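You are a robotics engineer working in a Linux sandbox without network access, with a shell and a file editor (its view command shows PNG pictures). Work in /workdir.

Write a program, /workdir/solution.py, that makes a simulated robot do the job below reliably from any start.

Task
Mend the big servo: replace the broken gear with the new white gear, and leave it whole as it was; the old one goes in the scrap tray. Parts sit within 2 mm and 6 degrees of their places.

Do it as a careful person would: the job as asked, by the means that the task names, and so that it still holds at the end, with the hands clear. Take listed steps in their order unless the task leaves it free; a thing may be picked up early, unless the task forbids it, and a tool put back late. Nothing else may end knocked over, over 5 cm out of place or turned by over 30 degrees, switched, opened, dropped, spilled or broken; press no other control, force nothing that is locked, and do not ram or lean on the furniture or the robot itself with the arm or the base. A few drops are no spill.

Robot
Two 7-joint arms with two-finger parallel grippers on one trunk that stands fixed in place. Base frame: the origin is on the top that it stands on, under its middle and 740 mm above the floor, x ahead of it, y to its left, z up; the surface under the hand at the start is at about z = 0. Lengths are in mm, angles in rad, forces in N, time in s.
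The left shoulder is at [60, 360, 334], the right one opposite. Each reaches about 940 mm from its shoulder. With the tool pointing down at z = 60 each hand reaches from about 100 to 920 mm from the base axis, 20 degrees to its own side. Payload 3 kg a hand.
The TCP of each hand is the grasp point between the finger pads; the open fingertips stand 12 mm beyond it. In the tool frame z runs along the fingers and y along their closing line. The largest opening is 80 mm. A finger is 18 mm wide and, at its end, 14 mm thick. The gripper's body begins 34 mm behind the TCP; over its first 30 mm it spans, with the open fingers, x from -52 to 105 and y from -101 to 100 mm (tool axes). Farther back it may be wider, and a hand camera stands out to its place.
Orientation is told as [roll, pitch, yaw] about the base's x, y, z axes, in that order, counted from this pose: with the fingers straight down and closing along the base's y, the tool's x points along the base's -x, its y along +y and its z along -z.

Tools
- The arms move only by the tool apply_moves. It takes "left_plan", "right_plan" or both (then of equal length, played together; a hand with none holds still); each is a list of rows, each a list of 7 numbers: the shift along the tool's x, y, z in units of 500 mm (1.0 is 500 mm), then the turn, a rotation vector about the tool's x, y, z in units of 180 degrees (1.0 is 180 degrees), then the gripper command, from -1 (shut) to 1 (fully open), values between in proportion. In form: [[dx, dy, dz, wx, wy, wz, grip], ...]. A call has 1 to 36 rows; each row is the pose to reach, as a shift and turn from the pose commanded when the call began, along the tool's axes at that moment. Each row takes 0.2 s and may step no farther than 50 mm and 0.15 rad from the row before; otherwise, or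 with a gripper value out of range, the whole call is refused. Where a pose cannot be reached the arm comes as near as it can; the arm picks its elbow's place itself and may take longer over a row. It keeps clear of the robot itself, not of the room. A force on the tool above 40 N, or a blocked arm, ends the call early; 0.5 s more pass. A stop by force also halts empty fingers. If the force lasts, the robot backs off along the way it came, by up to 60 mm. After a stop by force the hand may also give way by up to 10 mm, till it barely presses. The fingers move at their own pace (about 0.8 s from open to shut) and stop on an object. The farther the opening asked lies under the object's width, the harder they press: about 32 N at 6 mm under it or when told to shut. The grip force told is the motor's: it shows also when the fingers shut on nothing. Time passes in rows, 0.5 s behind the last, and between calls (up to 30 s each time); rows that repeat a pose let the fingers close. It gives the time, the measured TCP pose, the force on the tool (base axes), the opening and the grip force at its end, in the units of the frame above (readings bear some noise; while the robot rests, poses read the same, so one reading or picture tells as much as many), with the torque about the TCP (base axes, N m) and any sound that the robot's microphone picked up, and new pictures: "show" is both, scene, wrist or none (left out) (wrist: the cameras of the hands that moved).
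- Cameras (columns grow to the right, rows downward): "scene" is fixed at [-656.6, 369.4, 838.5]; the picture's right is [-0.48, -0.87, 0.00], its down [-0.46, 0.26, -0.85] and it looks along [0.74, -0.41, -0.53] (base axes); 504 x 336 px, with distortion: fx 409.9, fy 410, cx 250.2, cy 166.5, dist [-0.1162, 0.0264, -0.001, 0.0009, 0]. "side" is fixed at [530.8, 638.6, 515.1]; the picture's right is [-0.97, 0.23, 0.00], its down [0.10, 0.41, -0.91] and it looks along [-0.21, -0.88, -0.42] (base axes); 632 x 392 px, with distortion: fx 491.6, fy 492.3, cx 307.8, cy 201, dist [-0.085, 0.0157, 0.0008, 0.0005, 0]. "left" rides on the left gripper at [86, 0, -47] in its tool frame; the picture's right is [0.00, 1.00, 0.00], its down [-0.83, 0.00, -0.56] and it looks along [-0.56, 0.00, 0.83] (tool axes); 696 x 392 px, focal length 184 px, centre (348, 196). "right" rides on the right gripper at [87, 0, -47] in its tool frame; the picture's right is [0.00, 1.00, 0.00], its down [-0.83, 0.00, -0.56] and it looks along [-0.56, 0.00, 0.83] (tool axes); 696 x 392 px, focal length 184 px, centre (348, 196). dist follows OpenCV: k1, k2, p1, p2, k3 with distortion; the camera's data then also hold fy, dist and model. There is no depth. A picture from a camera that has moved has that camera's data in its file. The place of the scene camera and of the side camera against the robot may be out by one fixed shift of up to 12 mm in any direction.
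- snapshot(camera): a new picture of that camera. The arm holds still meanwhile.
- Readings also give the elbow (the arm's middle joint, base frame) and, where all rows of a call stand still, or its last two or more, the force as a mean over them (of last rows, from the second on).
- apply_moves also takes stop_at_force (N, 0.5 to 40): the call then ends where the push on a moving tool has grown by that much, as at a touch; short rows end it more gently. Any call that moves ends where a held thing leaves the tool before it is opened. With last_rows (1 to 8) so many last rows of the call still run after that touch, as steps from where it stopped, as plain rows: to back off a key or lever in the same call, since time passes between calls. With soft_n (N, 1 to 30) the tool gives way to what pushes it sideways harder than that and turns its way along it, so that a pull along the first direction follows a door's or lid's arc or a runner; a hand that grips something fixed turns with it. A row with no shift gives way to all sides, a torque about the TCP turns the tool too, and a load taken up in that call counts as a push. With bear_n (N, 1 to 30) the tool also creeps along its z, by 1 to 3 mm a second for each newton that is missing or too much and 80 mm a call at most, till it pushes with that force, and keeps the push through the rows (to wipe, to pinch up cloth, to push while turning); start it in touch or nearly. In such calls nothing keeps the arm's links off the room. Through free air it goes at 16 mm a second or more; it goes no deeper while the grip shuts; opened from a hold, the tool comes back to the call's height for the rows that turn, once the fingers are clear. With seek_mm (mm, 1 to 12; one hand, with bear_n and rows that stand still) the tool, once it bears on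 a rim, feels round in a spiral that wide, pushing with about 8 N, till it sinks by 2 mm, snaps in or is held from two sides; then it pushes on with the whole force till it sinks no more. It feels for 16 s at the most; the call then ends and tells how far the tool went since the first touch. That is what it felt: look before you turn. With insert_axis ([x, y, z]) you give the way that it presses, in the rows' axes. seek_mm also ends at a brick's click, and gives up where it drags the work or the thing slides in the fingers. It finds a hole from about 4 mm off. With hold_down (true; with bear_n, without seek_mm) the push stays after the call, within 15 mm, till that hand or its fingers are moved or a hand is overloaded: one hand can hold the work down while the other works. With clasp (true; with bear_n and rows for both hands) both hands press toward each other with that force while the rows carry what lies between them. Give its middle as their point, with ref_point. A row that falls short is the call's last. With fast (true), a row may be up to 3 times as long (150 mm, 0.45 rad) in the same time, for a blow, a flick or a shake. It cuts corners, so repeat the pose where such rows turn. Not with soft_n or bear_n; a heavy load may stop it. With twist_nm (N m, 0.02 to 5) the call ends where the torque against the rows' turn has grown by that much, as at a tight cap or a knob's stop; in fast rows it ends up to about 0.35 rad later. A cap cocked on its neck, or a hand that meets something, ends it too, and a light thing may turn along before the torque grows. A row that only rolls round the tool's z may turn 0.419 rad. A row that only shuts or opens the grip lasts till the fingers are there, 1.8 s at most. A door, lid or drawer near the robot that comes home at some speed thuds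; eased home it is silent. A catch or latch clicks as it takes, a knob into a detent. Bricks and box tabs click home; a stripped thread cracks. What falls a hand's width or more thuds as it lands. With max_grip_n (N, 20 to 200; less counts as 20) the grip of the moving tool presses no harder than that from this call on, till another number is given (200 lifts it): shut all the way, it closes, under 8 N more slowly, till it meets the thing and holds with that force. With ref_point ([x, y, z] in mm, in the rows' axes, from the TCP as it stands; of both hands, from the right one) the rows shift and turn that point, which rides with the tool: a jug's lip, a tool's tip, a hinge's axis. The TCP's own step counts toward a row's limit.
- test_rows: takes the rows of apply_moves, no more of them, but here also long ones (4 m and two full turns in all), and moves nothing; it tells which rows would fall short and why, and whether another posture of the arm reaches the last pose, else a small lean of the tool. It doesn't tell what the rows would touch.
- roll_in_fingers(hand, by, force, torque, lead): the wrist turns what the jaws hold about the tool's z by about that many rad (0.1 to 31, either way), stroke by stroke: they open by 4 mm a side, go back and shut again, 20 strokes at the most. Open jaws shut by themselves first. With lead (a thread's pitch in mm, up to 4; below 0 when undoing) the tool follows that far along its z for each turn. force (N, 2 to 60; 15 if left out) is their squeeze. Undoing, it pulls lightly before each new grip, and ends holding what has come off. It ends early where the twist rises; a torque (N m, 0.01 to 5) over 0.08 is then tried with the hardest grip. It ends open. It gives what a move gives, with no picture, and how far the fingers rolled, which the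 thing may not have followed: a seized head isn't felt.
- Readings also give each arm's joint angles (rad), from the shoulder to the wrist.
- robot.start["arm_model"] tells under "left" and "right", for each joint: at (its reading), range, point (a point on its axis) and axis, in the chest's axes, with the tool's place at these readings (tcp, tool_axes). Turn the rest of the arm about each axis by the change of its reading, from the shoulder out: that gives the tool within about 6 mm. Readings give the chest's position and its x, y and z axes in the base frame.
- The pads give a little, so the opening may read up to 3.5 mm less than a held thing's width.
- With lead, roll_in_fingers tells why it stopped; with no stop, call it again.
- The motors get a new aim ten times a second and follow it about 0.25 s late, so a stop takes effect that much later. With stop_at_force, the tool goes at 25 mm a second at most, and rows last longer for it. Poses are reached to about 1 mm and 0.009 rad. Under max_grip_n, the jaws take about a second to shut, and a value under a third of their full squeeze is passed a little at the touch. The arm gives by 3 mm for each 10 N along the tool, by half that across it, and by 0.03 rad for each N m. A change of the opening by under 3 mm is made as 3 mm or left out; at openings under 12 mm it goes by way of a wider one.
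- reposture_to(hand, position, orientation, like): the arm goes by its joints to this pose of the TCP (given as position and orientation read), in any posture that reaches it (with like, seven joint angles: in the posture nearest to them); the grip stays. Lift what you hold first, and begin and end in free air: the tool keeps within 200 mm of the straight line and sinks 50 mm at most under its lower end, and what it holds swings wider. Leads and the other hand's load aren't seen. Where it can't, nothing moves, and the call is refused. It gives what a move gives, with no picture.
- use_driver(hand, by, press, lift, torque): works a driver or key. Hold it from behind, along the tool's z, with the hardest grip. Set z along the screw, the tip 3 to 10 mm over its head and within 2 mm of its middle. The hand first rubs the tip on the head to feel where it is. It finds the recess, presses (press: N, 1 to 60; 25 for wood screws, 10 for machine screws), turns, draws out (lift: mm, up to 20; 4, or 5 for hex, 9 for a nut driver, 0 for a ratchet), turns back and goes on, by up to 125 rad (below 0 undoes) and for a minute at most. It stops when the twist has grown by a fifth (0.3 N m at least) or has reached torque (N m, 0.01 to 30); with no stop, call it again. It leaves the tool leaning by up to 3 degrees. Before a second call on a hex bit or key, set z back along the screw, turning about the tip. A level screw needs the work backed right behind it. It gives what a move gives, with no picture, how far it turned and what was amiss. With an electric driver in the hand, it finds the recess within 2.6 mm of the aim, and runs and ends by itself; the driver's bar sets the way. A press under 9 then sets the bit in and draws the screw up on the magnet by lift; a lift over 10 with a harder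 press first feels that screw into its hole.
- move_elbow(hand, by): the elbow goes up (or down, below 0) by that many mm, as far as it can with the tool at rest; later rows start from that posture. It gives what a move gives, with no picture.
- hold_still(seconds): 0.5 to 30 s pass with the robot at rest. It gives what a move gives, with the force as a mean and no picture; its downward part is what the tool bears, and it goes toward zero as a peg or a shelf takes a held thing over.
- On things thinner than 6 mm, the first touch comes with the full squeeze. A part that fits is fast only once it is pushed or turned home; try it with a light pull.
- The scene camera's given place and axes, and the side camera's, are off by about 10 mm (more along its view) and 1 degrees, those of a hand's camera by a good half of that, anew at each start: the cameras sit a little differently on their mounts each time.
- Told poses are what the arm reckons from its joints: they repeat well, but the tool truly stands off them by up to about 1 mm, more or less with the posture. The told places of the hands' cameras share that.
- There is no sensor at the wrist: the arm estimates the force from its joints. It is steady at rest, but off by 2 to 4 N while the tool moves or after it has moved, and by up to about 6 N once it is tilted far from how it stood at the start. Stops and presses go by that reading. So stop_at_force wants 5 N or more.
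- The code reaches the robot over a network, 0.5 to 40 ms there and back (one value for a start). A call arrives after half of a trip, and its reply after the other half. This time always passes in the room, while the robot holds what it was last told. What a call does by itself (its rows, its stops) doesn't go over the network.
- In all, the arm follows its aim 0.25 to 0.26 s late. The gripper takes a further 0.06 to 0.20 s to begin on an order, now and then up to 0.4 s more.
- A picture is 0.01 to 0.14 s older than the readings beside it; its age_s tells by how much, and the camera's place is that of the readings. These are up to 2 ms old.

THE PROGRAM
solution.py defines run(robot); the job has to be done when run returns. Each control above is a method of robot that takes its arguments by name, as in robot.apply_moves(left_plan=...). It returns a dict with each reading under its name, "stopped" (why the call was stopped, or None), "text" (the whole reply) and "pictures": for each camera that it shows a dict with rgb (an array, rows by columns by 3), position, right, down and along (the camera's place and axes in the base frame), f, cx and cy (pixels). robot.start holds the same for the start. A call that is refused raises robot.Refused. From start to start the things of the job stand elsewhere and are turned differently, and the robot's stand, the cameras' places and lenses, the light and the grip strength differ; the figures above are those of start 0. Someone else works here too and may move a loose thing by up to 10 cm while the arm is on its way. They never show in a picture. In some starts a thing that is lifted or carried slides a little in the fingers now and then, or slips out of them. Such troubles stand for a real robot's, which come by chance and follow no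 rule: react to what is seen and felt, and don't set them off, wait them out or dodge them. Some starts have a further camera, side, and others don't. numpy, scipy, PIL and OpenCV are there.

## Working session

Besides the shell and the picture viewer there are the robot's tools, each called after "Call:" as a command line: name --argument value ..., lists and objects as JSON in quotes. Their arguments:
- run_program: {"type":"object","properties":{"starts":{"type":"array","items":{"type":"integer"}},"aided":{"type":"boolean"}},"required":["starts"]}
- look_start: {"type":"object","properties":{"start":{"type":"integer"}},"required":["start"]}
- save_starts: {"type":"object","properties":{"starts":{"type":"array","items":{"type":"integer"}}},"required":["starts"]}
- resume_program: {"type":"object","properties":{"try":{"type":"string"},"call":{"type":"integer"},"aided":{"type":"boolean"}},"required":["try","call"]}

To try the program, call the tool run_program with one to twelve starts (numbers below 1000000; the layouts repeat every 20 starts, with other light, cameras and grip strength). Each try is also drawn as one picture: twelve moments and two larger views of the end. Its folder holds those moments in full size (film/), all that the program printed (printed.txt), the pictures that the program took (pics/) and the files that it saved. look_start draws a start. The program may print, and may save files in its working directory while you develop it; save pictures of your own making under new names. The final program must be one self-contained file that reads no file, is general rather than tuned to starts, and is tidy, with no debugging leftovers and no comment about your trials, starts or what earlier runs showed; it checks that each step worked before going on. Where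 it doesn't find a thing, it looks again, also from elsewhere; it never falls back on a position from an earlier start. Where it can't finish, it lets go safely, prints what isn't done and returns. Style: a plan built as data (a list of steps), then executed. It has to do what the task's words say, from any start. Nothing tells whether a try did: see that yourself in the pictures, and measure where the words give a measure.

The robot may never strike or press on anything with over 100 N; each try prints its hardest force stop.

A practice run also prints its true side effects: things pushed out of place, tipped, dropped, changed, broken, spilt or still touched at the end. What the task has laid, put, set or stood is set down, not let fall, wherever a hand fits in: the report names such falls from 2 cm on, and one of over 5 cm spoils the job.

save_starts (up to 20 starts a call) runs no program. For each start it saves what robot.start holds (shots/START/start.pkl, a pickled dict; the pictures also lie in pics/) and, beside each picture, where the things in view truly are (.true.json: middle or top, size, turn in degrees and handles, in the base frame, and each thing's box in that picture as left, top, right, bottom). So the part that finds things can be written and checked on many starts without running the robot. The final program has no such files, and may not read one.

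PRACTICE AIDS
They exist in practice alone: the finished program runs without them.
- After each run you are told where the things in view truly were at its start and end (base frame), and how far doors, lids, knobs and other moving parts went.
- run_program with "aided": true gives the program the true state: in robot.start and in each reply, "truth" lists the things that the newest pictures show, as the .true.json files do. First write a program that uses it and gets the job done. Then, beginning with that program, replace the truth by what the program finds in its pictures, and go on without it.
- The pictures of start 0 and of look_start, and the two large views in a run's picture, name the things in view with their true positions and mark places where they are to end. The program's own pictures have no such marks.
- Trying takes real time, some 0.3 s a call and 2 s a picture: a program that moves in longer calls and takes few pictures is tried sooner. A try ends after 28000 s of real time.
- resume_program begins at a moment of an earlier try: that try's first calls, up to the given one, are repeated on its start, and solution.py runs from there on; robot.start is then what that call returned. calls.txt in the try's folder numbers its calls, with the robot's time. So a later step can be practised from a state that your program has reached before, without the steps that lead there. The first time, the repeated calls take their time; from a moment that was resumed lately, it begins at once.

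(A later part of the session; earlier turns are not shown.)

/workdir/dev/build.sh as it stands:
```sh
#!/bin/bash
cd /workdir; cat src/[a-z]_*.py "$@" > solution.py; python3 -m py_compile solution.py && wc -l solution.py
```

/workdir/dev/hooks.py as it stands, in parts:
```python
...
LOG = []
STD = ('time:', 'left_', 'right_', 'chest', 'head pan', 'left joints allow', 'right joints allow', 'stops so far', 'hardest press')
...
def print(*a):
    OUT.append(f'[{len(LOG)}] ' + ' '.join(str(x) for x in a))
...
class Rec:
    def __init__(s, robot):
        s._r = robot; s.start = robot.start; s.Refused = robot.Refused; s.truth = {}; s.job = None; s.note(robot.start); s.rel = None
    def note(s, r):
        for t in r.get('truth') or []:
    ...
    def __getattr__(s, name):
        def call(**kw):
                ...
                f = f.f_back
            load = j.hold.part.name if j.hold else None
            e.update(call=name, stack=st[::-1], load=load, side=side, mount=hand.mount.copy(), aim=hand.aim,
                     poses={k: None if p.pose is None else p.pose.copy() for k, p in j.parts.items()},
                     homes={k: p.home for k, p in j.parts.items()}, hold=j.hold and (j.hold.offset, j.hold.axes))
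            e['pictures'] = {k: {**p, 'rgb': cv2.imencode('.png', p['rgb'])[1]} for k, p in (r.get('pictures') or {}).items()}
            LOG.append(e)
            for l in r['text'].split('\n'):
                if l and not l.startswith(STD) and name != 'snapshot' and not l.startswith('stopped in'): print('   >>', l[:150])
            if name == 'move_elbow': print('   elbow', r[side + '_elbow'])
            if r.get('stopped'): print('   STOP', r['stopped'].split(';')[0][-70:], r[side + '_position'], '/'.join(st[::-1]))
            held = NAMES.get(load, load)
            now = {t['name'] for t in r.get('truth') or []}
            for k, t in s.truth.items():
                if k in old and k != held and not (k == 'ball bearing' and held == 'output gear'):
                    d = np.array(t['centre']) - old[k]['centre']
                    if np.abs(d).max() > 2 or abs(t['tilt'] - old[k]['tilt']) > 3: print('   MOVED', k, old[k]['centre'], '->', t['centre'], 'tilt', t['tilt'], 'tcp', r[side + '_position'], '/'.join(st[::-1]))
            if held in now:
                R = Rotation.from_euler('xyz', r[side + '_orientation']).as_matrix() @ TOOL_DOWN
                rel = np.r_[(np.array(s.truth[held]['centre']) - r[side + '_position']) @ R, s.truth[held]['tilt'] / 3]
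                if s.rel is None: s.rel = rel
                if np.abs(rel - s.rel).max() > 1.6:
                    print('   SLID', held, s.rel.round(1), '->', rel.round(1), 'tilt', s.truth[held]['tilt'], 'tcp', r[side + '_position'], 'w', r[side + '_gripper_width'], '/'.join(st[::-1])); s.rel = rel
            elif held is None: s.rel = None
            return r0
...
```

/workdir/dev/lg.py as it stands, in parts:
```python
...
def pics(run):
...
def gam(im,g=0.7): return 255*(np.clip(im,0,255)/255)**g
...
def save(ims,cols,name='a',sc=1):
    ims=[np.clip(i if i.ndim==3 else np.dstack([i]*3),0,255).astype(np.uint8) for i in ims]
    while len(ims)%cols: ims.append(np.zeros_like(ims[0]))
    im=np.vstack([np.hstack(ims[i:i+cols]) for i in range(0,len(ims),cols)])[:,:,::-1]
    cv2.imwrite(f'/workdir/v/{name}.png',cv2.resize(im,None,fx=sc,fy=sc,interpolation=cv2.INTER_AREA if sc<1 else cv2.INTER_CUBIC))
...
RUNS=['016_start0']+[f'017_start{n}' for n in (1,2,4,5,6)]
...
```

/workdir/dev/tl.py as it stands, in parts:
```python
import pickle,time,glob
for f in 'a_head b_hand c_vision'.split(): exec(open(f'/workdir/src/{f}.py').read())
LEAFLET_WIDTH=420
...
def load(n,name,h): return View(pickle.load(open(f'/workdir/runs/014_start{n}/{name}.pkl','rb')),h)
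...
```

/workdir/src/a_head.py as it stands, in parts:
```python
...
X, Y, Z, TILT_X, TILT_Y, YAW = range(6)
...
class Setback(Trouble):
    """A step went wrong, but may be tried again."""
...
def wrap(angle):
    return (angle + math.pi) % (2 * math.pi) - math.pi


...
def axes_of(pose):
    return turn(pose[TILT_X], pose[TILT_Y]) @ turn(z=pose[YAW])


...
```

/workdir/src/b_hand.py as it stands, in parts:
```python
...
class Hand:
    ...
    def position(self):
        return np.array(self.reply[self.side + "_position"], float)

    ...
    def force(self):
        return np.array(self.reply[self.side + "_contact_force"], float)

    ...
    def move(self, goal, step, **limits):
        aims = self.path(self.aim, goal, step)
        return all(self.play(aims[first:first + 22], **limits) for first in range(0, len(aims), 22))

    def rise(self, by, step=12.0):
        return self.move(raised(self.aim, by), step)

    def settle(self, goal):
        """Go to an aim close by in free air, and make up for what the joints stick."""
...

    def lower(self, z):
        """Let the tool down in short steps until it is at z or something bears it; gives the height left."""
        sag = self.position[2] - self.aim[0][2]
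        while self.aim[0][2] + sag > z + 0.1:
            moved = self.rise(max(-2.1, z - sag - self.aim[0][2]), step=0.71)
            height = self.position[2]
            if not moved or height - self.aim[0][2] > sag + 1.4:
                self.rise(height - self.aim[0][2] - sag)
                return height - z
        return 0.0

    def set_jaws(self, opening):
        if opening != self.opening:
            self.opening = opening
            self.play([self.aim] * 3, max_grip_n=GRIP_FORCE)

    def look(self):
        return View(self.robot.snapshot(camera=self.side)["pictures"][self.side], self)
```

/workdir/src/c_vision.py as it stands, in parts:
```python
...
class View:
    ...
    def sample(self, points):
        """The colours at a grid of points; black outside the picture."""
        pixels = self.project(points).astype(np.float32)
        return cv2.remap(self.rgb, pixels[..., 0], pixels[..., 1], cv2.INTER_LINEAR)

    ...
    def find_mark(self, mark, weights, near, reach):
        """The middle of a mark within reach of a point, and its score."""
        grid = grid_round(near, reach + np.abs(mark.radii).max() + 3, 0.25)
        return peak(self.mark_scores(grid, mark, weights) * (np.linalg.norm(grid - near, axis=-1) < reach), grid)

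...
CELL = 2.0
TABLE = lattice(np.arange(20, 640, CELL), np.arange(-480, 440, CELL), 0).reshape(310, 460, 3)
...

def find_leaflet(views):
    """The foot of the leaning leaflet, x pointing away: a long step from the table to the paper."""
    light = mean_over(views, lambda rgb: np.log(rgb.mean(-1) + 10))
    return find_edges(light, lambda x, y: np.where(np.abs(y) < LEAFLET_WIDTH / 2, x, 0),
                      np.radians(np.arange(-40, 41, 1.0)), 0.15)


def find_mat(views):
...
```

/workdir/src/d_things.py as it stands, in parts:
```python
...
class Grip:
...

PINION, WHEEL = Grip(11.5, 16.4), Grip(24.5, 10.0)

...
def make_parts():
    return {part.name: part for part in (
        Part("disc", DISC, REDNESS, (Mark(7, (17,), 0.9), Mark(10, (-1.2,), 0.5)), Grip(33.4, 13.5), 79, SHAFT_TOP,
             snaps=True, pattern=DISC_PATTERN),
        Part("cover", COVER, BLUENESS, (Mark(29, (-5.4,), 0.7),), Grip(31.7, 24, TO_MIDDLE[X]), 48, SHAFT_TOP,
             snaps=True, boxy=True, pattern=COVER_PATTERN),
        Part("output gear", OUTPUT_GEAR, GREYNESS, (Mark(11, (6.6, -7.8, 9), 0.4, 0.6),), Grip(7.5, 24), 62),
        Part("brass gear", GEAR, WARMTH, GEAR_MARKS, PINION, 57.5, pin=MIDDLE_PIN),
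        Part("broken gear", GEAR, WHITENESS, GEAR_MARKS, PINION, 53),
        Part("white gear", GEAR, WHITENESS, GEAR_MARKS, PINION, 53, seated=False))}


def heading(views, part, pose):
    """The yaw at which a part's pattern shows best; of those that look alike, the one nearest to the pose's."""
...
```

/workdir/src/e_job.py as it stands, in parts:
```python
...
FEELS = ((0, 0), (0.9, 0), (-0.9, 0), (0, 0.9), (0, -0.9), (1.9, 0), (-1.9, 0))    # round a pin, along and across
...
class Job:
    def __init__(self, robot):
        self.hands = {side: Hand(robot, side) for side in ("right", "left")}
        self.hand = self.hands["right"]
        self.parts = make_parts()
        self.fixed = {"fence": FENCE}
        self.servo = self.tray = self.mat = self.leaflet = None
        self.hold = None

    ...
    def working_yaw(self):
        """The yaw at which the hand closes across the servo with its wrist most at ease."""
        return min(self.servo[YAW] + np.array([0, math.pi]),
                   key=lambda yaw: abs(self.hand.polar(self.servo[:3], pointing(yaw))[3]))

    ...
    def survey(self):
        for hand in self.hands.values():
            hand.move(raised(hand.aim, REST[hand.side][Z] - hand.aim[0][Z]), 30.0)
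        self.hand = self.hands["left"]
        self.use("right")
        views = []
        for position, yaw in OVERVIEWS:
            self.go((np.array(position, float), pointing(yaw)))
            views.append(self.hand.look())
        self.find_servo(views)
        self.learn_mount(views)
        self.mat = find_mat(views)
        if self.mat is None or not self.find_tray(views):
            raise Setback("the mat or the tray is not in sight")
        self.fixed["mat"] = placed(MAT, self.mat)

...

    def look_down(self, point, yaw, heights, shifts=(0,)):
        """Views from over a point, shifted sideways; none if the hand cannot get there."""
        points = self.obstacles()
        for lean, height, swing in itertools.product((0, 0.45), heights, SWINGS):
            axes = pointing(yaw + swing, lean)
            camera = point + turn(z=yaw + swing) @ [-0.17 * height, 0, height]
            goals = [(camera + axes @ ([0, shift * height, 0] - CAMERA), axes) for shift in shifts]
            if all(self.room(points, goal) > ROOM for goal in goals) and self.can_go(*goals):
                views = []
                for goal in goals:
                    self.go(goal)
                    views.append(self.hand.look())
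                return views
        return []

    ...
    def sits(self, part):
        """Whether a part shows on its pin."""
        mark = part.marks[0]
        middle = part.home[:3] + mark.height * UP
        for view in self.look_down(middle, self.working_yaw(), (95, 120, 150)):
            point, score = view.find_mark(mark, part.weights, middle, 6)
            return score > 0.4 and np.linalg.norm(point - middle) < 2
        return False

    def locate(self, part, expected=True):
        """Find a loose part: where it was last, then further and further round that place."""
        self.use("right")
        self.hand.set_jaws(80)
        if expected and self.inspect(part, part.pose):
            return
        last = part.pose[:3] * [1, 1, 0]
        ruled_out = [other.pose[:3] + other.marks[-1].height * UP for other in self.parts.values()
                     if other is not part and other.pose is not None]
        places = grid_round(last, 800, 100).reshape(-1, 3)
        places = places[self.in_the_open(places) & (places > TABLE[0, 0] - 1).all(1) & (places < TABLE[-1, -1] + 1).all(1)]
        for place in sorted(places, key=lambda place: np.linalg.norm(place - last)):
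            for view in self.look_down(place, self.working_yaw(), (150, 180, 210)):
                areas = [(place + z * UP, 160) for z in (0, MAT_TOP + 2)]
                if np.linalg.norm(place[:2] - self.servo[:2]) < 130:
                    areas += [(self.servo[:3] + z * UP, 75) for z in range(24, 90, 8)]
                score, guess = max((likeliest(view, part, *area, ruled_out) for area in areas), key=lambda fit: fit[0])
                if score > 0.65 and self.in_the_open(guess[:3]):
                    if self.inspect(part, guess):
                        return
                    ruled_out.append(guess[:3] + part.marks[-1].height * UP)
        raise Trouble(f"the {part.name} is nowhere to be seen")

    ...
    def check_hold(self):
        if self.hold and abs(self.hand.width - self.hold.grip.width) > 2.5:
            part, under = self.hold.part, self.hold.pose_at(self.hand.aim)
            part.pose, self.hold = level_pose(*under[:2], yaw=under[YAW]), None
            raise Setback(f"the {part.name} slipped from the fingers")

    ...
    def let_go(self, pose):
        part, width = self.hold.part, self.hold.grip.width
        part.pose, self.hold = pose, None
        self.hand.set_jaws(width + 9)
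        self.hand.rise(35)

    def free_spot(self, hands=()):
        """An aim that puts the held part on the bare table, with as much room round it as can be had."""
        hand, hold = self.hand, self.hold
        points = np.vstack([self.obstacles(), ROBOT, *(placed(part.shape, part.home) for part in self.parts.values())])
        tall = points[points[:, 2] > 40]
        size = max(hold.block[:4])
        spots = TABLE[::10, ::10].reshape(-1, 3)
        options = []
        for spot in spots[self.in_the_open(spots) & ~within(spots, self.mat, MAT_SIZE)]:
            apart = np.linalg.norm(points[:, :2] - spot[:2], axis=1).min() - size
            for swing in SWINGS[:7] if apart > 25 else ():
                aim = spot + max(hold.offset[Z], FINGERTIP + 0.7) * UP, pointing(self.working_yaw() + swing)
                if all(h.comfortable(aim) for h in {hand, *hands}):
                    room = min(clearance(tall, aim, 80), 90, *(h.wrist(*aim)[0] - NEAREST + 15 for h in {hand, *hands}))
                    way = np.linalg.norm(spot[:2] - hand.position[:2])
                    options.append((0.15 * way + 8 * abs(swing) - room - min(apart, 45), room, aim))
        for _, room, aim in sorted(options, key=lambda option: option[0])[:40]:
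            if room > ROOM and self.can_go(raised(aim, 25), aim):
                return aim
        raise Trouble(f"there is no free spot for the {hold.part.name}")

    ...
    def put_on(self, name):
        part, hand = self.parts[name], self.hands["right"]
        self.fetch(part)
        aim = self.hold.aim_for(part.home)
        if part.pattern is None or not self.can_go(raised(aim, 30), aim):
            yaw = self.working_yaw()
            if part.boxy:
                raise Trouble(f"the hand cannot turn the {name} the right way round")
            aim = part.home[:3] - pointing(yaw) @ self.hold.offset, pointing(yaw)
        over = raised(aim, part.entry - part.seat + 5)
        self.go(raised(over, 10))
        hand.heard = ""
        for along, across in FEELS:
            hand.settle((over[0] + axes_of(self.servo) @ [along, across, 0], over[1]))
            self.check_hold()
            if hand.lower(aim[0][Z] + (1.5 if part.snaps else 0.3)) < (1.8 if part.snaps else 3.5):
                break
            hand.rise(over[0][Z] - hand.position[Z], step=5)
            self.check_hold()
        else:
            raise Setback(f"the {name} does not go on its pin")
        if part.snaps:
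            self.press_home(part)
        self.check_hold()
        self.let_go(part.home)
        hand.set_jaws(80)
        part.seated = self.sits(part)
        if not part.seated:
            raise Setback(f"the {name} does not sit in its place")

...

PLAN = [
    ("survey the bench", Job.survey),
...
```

```bash
cd /workdir; cut -c1-190 runs/018_start0/out.txt; echo; cut -c1-190 runs/018_start6/out.txt
```

```text
[0] survey
[5]    >> left hand out of reach, approached as far as the arm can: row 1
[5]    elbow [-46.1, 400.9, 640.2]
[35]   mount [-3.000e+00  8.995e+00  6.359e+00  3.000e-03 -7.000e-03  3.000e-03] (252.6 -66.4 0.0 | 0 0 90.3) (252.6 -66.4 79.0 | 0 0 90.1)
[35]   tray True 4 (106.8 -111.0 0.0 | 0 0 112.7)
[35] find_new white gear
[40]   inspect white gear False guess (54.0 273.5 8.0 | 0 0 90.3) true (265 83 6 | 0 -77)
[46]   inspect white gear True (264.3 84.1 5.4 | 0 0 90.3) true (265 83 6 | 0 -77)
[46] take_off disc
[47]    >> right hand out of reach, approached as far as the arm can: row 1
[47]    elbow [186.9, -180.1, 575.0]
[62]    >> heard: pop
[63]   took disc right w 32.9 [-0.2  0.  13.6]
[72]   let go (401.1 -259.9 0.1 | 0 0 32.6)
[72] take_off cover
[88]    >> heard: pop
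[90]   took cover right w 31.4 [17.4  0.  23.4]
[98]   let go (348.9 -195.1 0.4 | 0 0 118.8)
[98] take_off output gear
[114]    STOP e tool passed its limit at 40 N (the readings are from after the stop) [252.8, -65.4, 86.5] take_off/fetch/take/set_jaws/play
[116]   took output gear right w 8.1 [ 0.9  0.  24.5]
[126]   let go (281.3 279.7 0.2 | 0 0 147.3)
[126] take_off brass gear
[144]   took brass gear right w 10.4 [ 0.8  0.  16.6]
[147]    MOVED number five rib [355.0, 380.0, 18.0] -> [355.0, 380.0, 21.0] tilt 5 tcp [341.0, 320.1, 30.0] take_off/set_down/move/play
[147] setback: something is in the way of the brass gear
[148]    MOVED number five rib [355.0, 380.0, 21.0] -> [355.0, 381.0, 18.0] tilt 0 tcp [340.1, 319.3, 66.3] recover/rise/move/play
[150]    STOP  3 (right hand): the force on the tool changed by as much as was asked [281.0, 340.5, 40.0] recover/set_down/move/play
[150] setback: something is in the way of the brass gear
[159]   let go (221.2 258.1 0.7 | 0 0 147.7)
[163]    MOVED output gear [253.0, -67.0, 74.0] -> [281.0, 279.0, 12.0] tilt 0 tcp [293.8, 271.3, 58.7] take_off/fetch/locate/inspect/look_down/look
[165]   inspect brass gear True (221.1 258.8 1.0 | 0 0 147.7) true (222 258 0 | 0 -33)
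[181]   took brass gear right w 10.4 [-0.1  0.  17. ]
[190]   let go (220.5 258.7 1.0 | 0 0 133.1)
[190] scrap broken gear
[194]    >> left hand out of reach, approached as far as the arm can: row 1
[194]    elbow [-46.2, 400.1, 640.1]
[213]   took broken gear left w 10.4 [ 0.3 -0.  16.6]
[222]   let go (107.9 -111.4 4.4 | 0 0 22.4)
[231]   inspect broken gear True (106.5 -111.3 4.0 | 0 0 22.4) true (107 -112 4 | 0 -179)
[235]   tray True 2 (106.6 -110.1 0.0 | 0 0 112.8)
[235] put_on white gear
[240]   inspect white gear True (264.2 83.7 5.6 | 0 0 90.3) true (265 83 6 | 0 -77)
[258]   took white gear right w 10.4 [ 0.4 -0.  17.2]
[271]   lower left 14.2 [252.5 -66.3  85.2] [ 1.3 -3.3  3. ]
[279]   lower left 20.9 [252.5 -64.7  92.6] [-1.9 -0.1  1.4]
[298]   let go (252.6 -66.4 53.0 | 0 0 90.3)
[301]   mark [-0.3  0.2  0. ] 0.99
[301]   sits white gear True true (253 -67 53 | 0 -25)
[301] put_on brass gear
[306]   inspect brass gear True (220.4 259.2 0.7 | 0 0 133.1) true (221 258 0 | 0 -47)
[323]   took brass gear right w 10.4 [ 0.3 -0.  16.9]
[341]   let go (252.5 -47.4 57.5 | 0 0 90.3)
[344]   mark [-0.1  0.7 -0. ] 0.63
[344]   sits brass gear True true (253 -48 58 | 0 23)
[344] put_on output gear
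[349]   inspect output gear True (280.3 280.0 0.1 | 0 0 147.3) true (281 279 0 | 0 -25)
[366]   took output gear right w 8.5 [-0.2  0.  23.4]
[378]   lower left 6.2 [252.5 -66.3  92.2] [1.  0.6 2.5]
[393]   let go (252.6 -66.4 62.0 | 0 0 90.3)
[396]   mark [-0.5  0.3  0. ] 1.31
[396]   sits output gear True true (253 -67 62 | 0 -83)
[396] put_on cover
[400]   inspect cover True (348.6 -194.8 1.1 | 0 0 118.7) true (349 -196 0 | 0 -61)
[418]   took cover right w 31.4 [16.5  0.  23.2]
[443]    >> heard: snap
[446]   let go (252.6 -66.4 48.0 | 0 0 90.3)
[449]   mark [-0.4  0.1  0. ] 1.03
[449]   sits cover True true (253 -67 48 | 0 -90)
[449] put_on disc
[454]   inspect disc True (399.8 -259.4 0.5 | 0 0 22.0) true (400 -260 0 | 0 -158)
[471]   took disc right w 32.9 [-0.1 -0.  13.8]
[485]    >> heard: snap
[488]   let go (252.6 -66.4 79.0 | 0 0 90.1)
[491]   mark [0.  0.4 0. ] 0.98
[491]   sits disc True true (253 -67 79 | 0 -86)
[491] rest
[493] The servo is mended.

[0] survey
[33]   mount [ 1.756e+00  3.405e+00 -7.231e+00 -8.000e-03  1.000e-03  4.000e-03] (253.7 33.1 0.0 | 0 0 90.2) (253.7 33.1 79.0 | 0 0 90.0)
[33]   tray True 4 (273.9 -91.9 0.0 | 0 0 73.7)
[33] find_new white gear
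[40]   inspect white gear True (257.8 199.1 6.4 | 0 0 90.2) true (257 199 6 | 0 -99)
[40] take_off disc
[56]    >> heard: pop, pop
[57]    >> heard: snap
[57]   took disc right w 32.9 [ 0.  -0.  13.7]
[67]   let go (340.1 -200.5 0.2 | 0 0 32.7)
[67] take_off cover
[85]    >> heard: pop
[85]   took cover right w 31.4 [16.5 -0.  23.8]
[87]    >> right hand out of reach, approached as far as the arm can: row 1
[87]    elbow [204.9, -309.8, 622.0]
[96]   let go (365.9 -309.2 0.4 | 0 0 32.8)
[96] take_off output gear
[114]   took output gear right w 8.1 [ 0.6  0.  24. ]
[123]   let go (140.0 199.8 0.3 | 0 0 118.8)
[123] take_off brass gear
[140]   took brass gear right w 10.4 [-0.1 -0.  16.9]
[149]   let go (180.0 -79.6 -0.1 | 0 0 61.6)
[149] scrap broken gear
[165]   took broken gear right w 10.4 [-0.3 -0.  16.7]
[174]   let go (273.5 -91.9 4.0 | 0 0 133.9)
[177]    MOVED output gear [253.0, 33.0, 74.0] -> [140.0, 200.0, 12.0] tilt 0 tcp [211.5, -50.3, 61.4] scrap/locate/inspect/look_down/look
[179]   inspect broken gear True (273.9 -91.5 3.4 | 0 0 133.9) true (273 -92 4 | 0 -49)
[183]   tray True 2 (274.0 -92.4 0.0 | 0 0 73.7)
[183] put_on white gear
[188]   inspect white gear True (257.7 199.2 5.7 | 0 0 90.2) true (257 199 6 | 0 -99)
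[205]   took white gear right w 10.4 [-0.1 -0.  17.1]
[224]   let go (253.7 33.1 53.0 | 0 0 90.2)
[227]   mark [ 0.2  0.2 -0. ] 0.97
[227]   sits white gear True true (253 33 53 | 0 -32)
[227] put_on brass gear
[231]   inspect brass gear True (180.6 -79.7 -0.4 | 0 0 61.6) true (180 -80 0 | 0 -119)
[246]    STOP e tool passed its limit at 40 N (the readings are from after the stop) [180.1, -79.7, 16.8] put_on/fetch/take/set_jaws/play
[248]   took brass gear right w 10.4 [-0.3 -0.  17.2]
[265]   let go (253.6 52.1 57.5 | 0 0 90.2)
[268]   mark [0.1 0.9 0. ] 0.69
[268]   sits brass gear True true (253 52 58 | 0 -90)
[268] put_on output gear
[273]   inspect output gear True (140.0 199.8 0.4 | 0 0 118.8) true (140 200 0 | 0 -62)
[288]   took output gear right w 8.1 [-0.4 -0.  24.8]
[303]   let go (253.7 33.1 62.0 | 0 0 90.2)
[306]   mark [0.4 0.1 0. ] 1.29
[306]   sits output gear True true (253 33 62 | 0 -91)
[306] put_on cover
[311]   inspect cover True (366.7 -309.0 0.9 | 0 0 32.5) true (366 -309 0 | 0 -148)
[328]   took cover right w 31.4 [16.3  0.  23.6]
[329]    SLID gear cover [ 0.3 -0.3 10.4  0. ] -> [ 0.3  0.1 12.1  0. ] tilt 0 tcp [352.2, -80.8, 58.1] w 31.1 put_on/go/travel/play
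[355]   lower left 2.8 [253.4  50.1  76. ] [-2.9  1.7  0. ]
[382]   lower left 2.8 [253.2  50.7  76. ] [-0.1 -1.2 -0.6]
[407]   lower left 5.9 [253.9  49.2  78.8] [ 0.1 -0.8 -0.8]
[433]   lower left 2.9 [252.9  49.9  76.1] [ 2.1  2.8 -1.8]
[460]   lower left 2.6 [253.4  50.   75.8] [-3.  -1.   4.1]
[475]   lower left 19.8 [254.1  52.3  93.1] [ 0.8 -1.2  1.4]
[494]   lower left 19.2 [253.6  47.1  92.4] [ 0.3 -1.  -1.1]
[495] setback: the cover does not go on its pin
[503]   lower left 3.0 [ 379.6 -299.6   26.7] [ 1.7 -2.   1.3]
[505]   let go (366.0 -308.5 3.0 | 0 0 33.1)
[510]   inspect cover True (364.6 -308.1 0.8 | 0 0 32.6) true (364 -308 0 | 0 -148)
[527]   took cover right w 31.4 [16.9  0.  24.4]
[561]    >> heard: snap
[564]   let go (253.7 33.1 48.0 | 0 0 90.2)
[567]   mark [0.1 0.6 0. ] 1.02
[567]   sits cover True true (253 33 48 | 0 -90)
[567] put_on disc
[572]   inspect disc True (340.4 -200.5 0.0 | 0 0 32.7) true (340 -201 0 | 0 -147)
[589]   took disc right w 32.9 [-0.1  0.  13.6]
[606]    >> heard: snap
[609]   let go (253.7 33.1 79.0 | 0 0 90.0)
[612]   mark [ 0.3  0.9 -0. ] 0.99
[612]   sits disc True true (253 33 79 | 0 -90)
[612] rest
[615] The servo is mended.
```

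```bash
cd /workdir; python3 - <<'E'
import pickle,numpy as np
for r in ('018_start0','018_start6'):
  L=pickle.load(open(f'/workdir/runs/{r}/log.pkl','rb'))
  for name,k in (('servo disc','disc'),('output gear','output gear')):
    last=None
    for i,e in enumerate(L):
        for t in e.get('truth') or []:
            if t['name']==name:
                rel=t['yaw']-(np.degrees(e['right_orientation'][2]) if e['load']==k else 0); s=(e['load']==k,round((rel+180)%360-180))
                if last is None or s[0]!=last[0] or abs(s[1]-last[1])>1: print(r[-1],k,i+1,s,t['centre'],'/'.join(e['stack'][-3:]),e['right_gripper_width']); last=s
E
```

```text
0 disc 1 (False, -90) [253.0, -67.0, 84.0] survey/move/play 79.9
0 disc 62 (True, 179) [253.0, -67.0, 88.0] rise/move/play 32.9
0 disc 64 (True, 169) [399.0, -261.0, 29.0] go/travel/play 32.6
0 disc 71 (False, -158) [400.0, -260.0, 5.0] let_go/set_jaws/play 42.5
0 disc 470 (True, 180) [400.0, -259.0, 9.0] rise/move/play 32.9
0 disc 485 (True, -180) [253.0, -66.0, 84.0] rise/move/play 32.9
0 disc 486 (True, 179) [253.0, -66.0, 84.0] rise/move/play 32.9
0 disc 487 (False, -86) [253.0, -67.0, 84.0] let_go/set_jaws/play 42.9
0 output gear 35 (False, -90) [253.0, -67.0, 74.0] survey/learn_mount/look 79.9
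0 output gear 163 (False, -25) [281.0, 279.0, 12.0] inspect/look_down/look 79.9
0 output gear 365 (True, -172) [281.0, 280.0, 16.0] rise/move/play 8.5
0 output gear 392 (False, -83) [253.0, -67.0, 74.0] let_go/set_jaws/play 16.6
0 output gear 491 (False, -79) [253.0, -67.0, 74.0] sits/look_down/look 79.9
6 disc 1 (False, -90) [253.0, 33.0, 84.0] survey/move/play 79.9
6 disc 56 (True, 180) [254.0, 33.0, 88.0] rise/move/play 32.9
6 disc 59 (True, -180) [340.0, -200.0, 30.0] go/travel/play 32.9
6 disc 66 (False, -147) [340.0, -201.0, 5.0] let_go/set_jaws/play 42.9
6 disc 588 (True, -180) [340.0, -201.0, 9.0] rise/move/play 32.9
6 disc 590 (True, 180) [267.0, 14.0, 103.0] go/travel/play 32.9
6 disc 591 (True, -180) [253.0, 33.0, 105.0] go/travel/play 32.9
6 disc 605 (True, 180) [254.0, 33.0, 85.0] rise/move/play 32.9
6 disc 608 (False, -90) [253.0, 33.0, 84.0] let_go/set_jaws/play 42.9
6 output gear 33 (False, -90) [253.0, 33.0, 74.0] survey/learn_mount/look 79.9
6 output gear 177 (False, -62) [140.0, 200.0, 12.0] inspect/look_down/look 79.9
6 output gear 287 (True, 179) [140.0, 199.0, 15.0] rise/move/play 8.1
6 output gear 302 (False, -91) [253.0, 33.0, 74.0] let_go/set_jaws/play 16.6
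6 output gear 567 (False, -93) [253.0, 33.0, 74.0] sits/look_down/look 79.9
```

```bash
cd /workdir; cat > dev/t9.py <<'E'
exec(open('/workdir/dev/lg.py').read())
def find_bare(views):
    """Which cells of TABLE show as plain table in some view."""
    bare = np.zeros(TABLE.shape[:2], bool)
    for view in views:
        colours = cv2.GaussianBlur(np.log(view.sample(TABLE) + 15), (0, 0), 1.5)
        busy = np.linalg.norm(np.gradient(colours, axis=(0, 1)), axis=0).max(-1) > 0.04
        coloured = np.ptp(colours, axis=-1) > 0.16
        bare |= cv2.dilate((busy | coloured | (view.sample(TABLE).min(-1) < 1)).astype(np.uint8), np.ones((19, 19))) == 0
    return bare
ims=[]
for r in RUNS+['017_start3','018_start0','018_start6']:
    V=[v for v in pics(r)][:4]
    b=find_bare(V); im=gam(V[2].sample(TABLE)); im[b]=im[b]*.6+[0,90,0]
    ims.append(im)
save(ims,3)
E
python3 dev/t9.py
```

```text
(no output)
```

View /workdir/v/a.png

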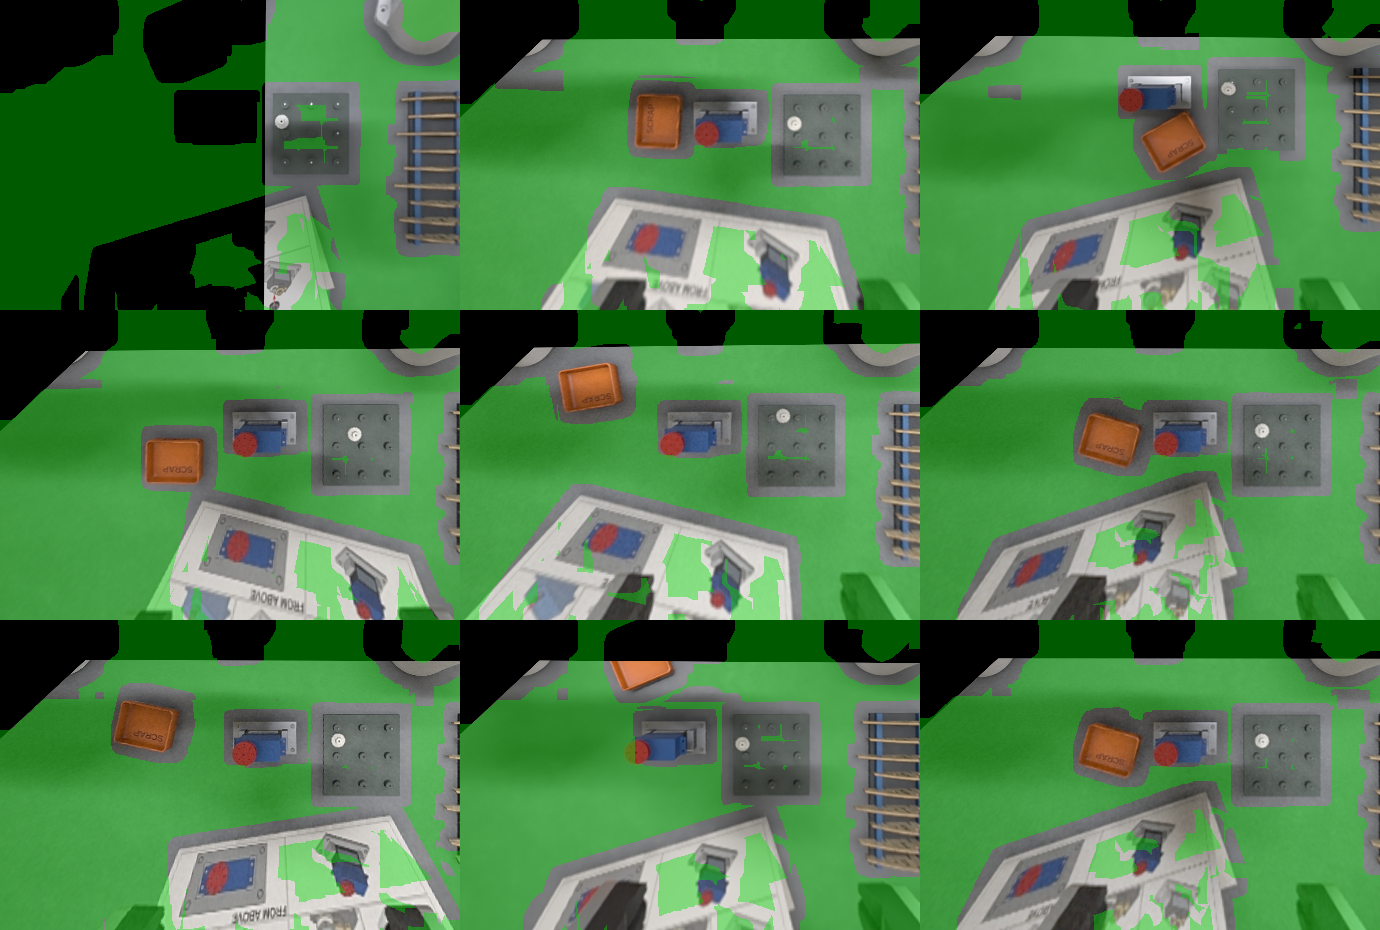

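```bash
cd /workdir; cat > dev/ed.py <<'E'
def ed(f,*pairs):
    p=f'/workdir/src/{f}.py' if '/' not in f else f; s=open(p).read()
    for a,b in zip(pairs[::2],pairs[1::2]):
        assert s.count(a)==1,(f,s.count(a),a[:70]); s=s.replace(a,b)
    open(p,'w').write(s)
def cut(f,a,b,new):
    p=f'/workdir/src/{f}.py'; s=open(p).read(); i=s.index(a); j=s.index(b,i) if b else len(s)
    open(p,'w').write(s[:i]+new+s[j:])
E
python3 - <<'E'
exec(open('/workdir/dev/ed.py').read())
ed('c_vision','''def find_leaflet(views):''','''def bare_reach(views):
    """How far plain, empty table extends round each point of TABLE."""
    reaches = []
    for view in views:
        colours = view.sample(TABLE)
        light = cv2.GaussianBlur(np.log(colours + 15), (0, 0), 1.5)
        plain = (np.linalg.norm(np.gradient(light, axis=(0, 1)), axis=0).max(-1) < 0.04) \\
            & (np.ptp(light, axis=-1) < 0.16) & (colours.min(-1) > 0)
        reaches.append(CELL * cv2.distanceTransform(plain.astype(np.uint8), cv2.DIST_L2, 3))
    return np.max(reaches, 0)


def find_leaflet(views):''')
ed('d_things','Grip(11.5, 16.4)','Grip(10.5, 17.1)','Grip(7.5, 24)','Grip(8.3, 25)','Grip(33.4, 13.5)','Grip(33, 14)','Grip(31.7, 24,','Grip(31.4, 24,')
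cut('b_hand','    def lower(self','    def set_jaws','''    def lower(self, z):
        """Let the tool down in short steps until it is at z or something bears it; gives the height left."""
        sag, lag = self.position[Z] - self.aim[0][Z], 0.0
        while self.aim[0][Z] + sag > z + 0.1 or lag > 1.4:
            moved = self.rise(-1.0 if lag > 1 else max(-2.1, z - sag - self.aim[0][Z]), step=0.71)
            height = self.position[Z]
            lag = height - self.aim[0][Z] - sag
            if not moved or lag > 2.4:
                self.rise(lag)
                return height - z
        return 0.0

    def relax(self):
        """Stop pushing on what is held."""
        self.move((self.position, self.axes), 3.0)

''')
ed('e_job','self.servo = self.tray = self.mat = self.leaflet = None','self.servo = self.tray = self.mat = self.leaflet = self.bare = None',
'        self.mat = find_mat(views)\n','        self.mat, self.bare = find_mat(views), bare_reach(views)\n',
'''        spots = TABLE[::10, ::10].reshape(-1, 3)
''','''        spots = TABLE[::10, ::10][self.bare[::10, ::10] > size + 20]
''','0.15 * way','0.07 * way',
'def look_down(self, point, yaw, heights, shifts=(0,)):','def look_down(self, point, yaw, heights, shifts=(0,), slant=0.17):',
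'[-0.17 * height, 0, height]','[-slant * height, 0, height]',
'(150, 180, 210)):','(150, 180, 210), slant=0.3):',
'''        for view in self.look_down(middle, self.working_yaw(), (95, 120, 150)):
            point, score = view.find_mark(mark, part.weights, middle, 6)
            return score > 0.4 and np.linalg.norm(point - middle) < 2
        return False
''','''        views = self.look_down(middle, self.working_yaw(), (95, 120, 150))
        if not views or (part.pattern and abs(wrap(heading(views, part, part.home) - part.home[YAW])) > 0.08):
            return False
        point, score = views[0].find_mark(mark, part.weights, middle, 6)
        return score > 0.4 and np.linalg.norm(point - middle) < 2
''','Whether a part shows on its pin.','Whether a part shows on its pin, turned as it was.')
cut('e_job','        hand.heard = ""\n        for along','PLAN = [','''        self.feel_on(part, aim, over)
        hand.relax()
        self.check_hold()
        self.let_go(part.home)
        hand.set_jaws(80)
        part.seated = self.sits(part)
        if not part.seated:
            raise Setback(f"the {name} does not sit in its place")

    def feel_on(self, part, aim, over):
        """Lower the held part on its pin, a little to one side or the other where it catches."""
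        hand, stops = self.hand, []
        hand.heard = ""
        for along, across in FEELS:
            hand.settle((over[0] + axes_of(self.servo) @ [along, across, 0], over[1]))
            self.check_hold()
            left = hand.lower(aim[0][Z] + (1.5 if part.snaps else 0.3))
            # A part that has slid in the fingers comes home early, but at the same height each time.
            slid = left < min(6.5, part.entry - part.seat - 3) and any(abs(left - stop) < 0.6 for stop in stops)
            if (left < (1.8 if part.snaps else 3.5) or slid) and (not part.snaps or self.press_home()):
                return
            stops.append(left)
            hand.rise(over[0][Z] - hand.position[Z], step=5)
            self.check_hold()
        raise Setback(f"the {part.name} does not go on its pin")

    def press_home(self):
        hand = self.hand
        for _ in range(12):
            if "snap" in hand.heard or hand.force[Z] > 32 or not hand.rise(-1.2, step=0.6):
                break
        return "snap" in hand.heard


''')
ed('/workdir/dev/hooks.py',"if k in old and k != held","if k in old and k != held and s.seen.get(k, 0) > s.lastheld.get(k, -1)",
"s.rel = None\n    def note","s.rel = None; s.seen = {}; s.lastheld = {}\n    def note",
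"            if held in now:\n","            for k in now: s.seen[k] = len(LOG)\n            if held: s.lastheld[held] = len(LOG)\n            if held == 'output gear': s.lastheld['ball bearing'] = len(LOG)\n            if held in now:\n",
"if l and not l.startswith(STD) and name != 'snapshot'","if l and not l.startswith(STD) and name not in ('snapshot', 'move_elbow')")
E
dev/build.sh dev/hooks.py; cat > dev/ev.sh <<'E'
#!/bin/bash
# notable events of a run
cd /workdir/runs; for d in $(ls -d ${1}_start* | sort -V); do echo "== $d"; grep -hE "SLID|MOVED|STOP|thud|setback|Stopped|Error|False|lower left|leant|>> [^h]" $d/out.txt | sed -E 's/ +/ /g; s/\.0([],])/\1/g' | cut -c1-${2:-170}; done
E
chmod +x dev/ev.sh
```

```text
1208 solution.py
```

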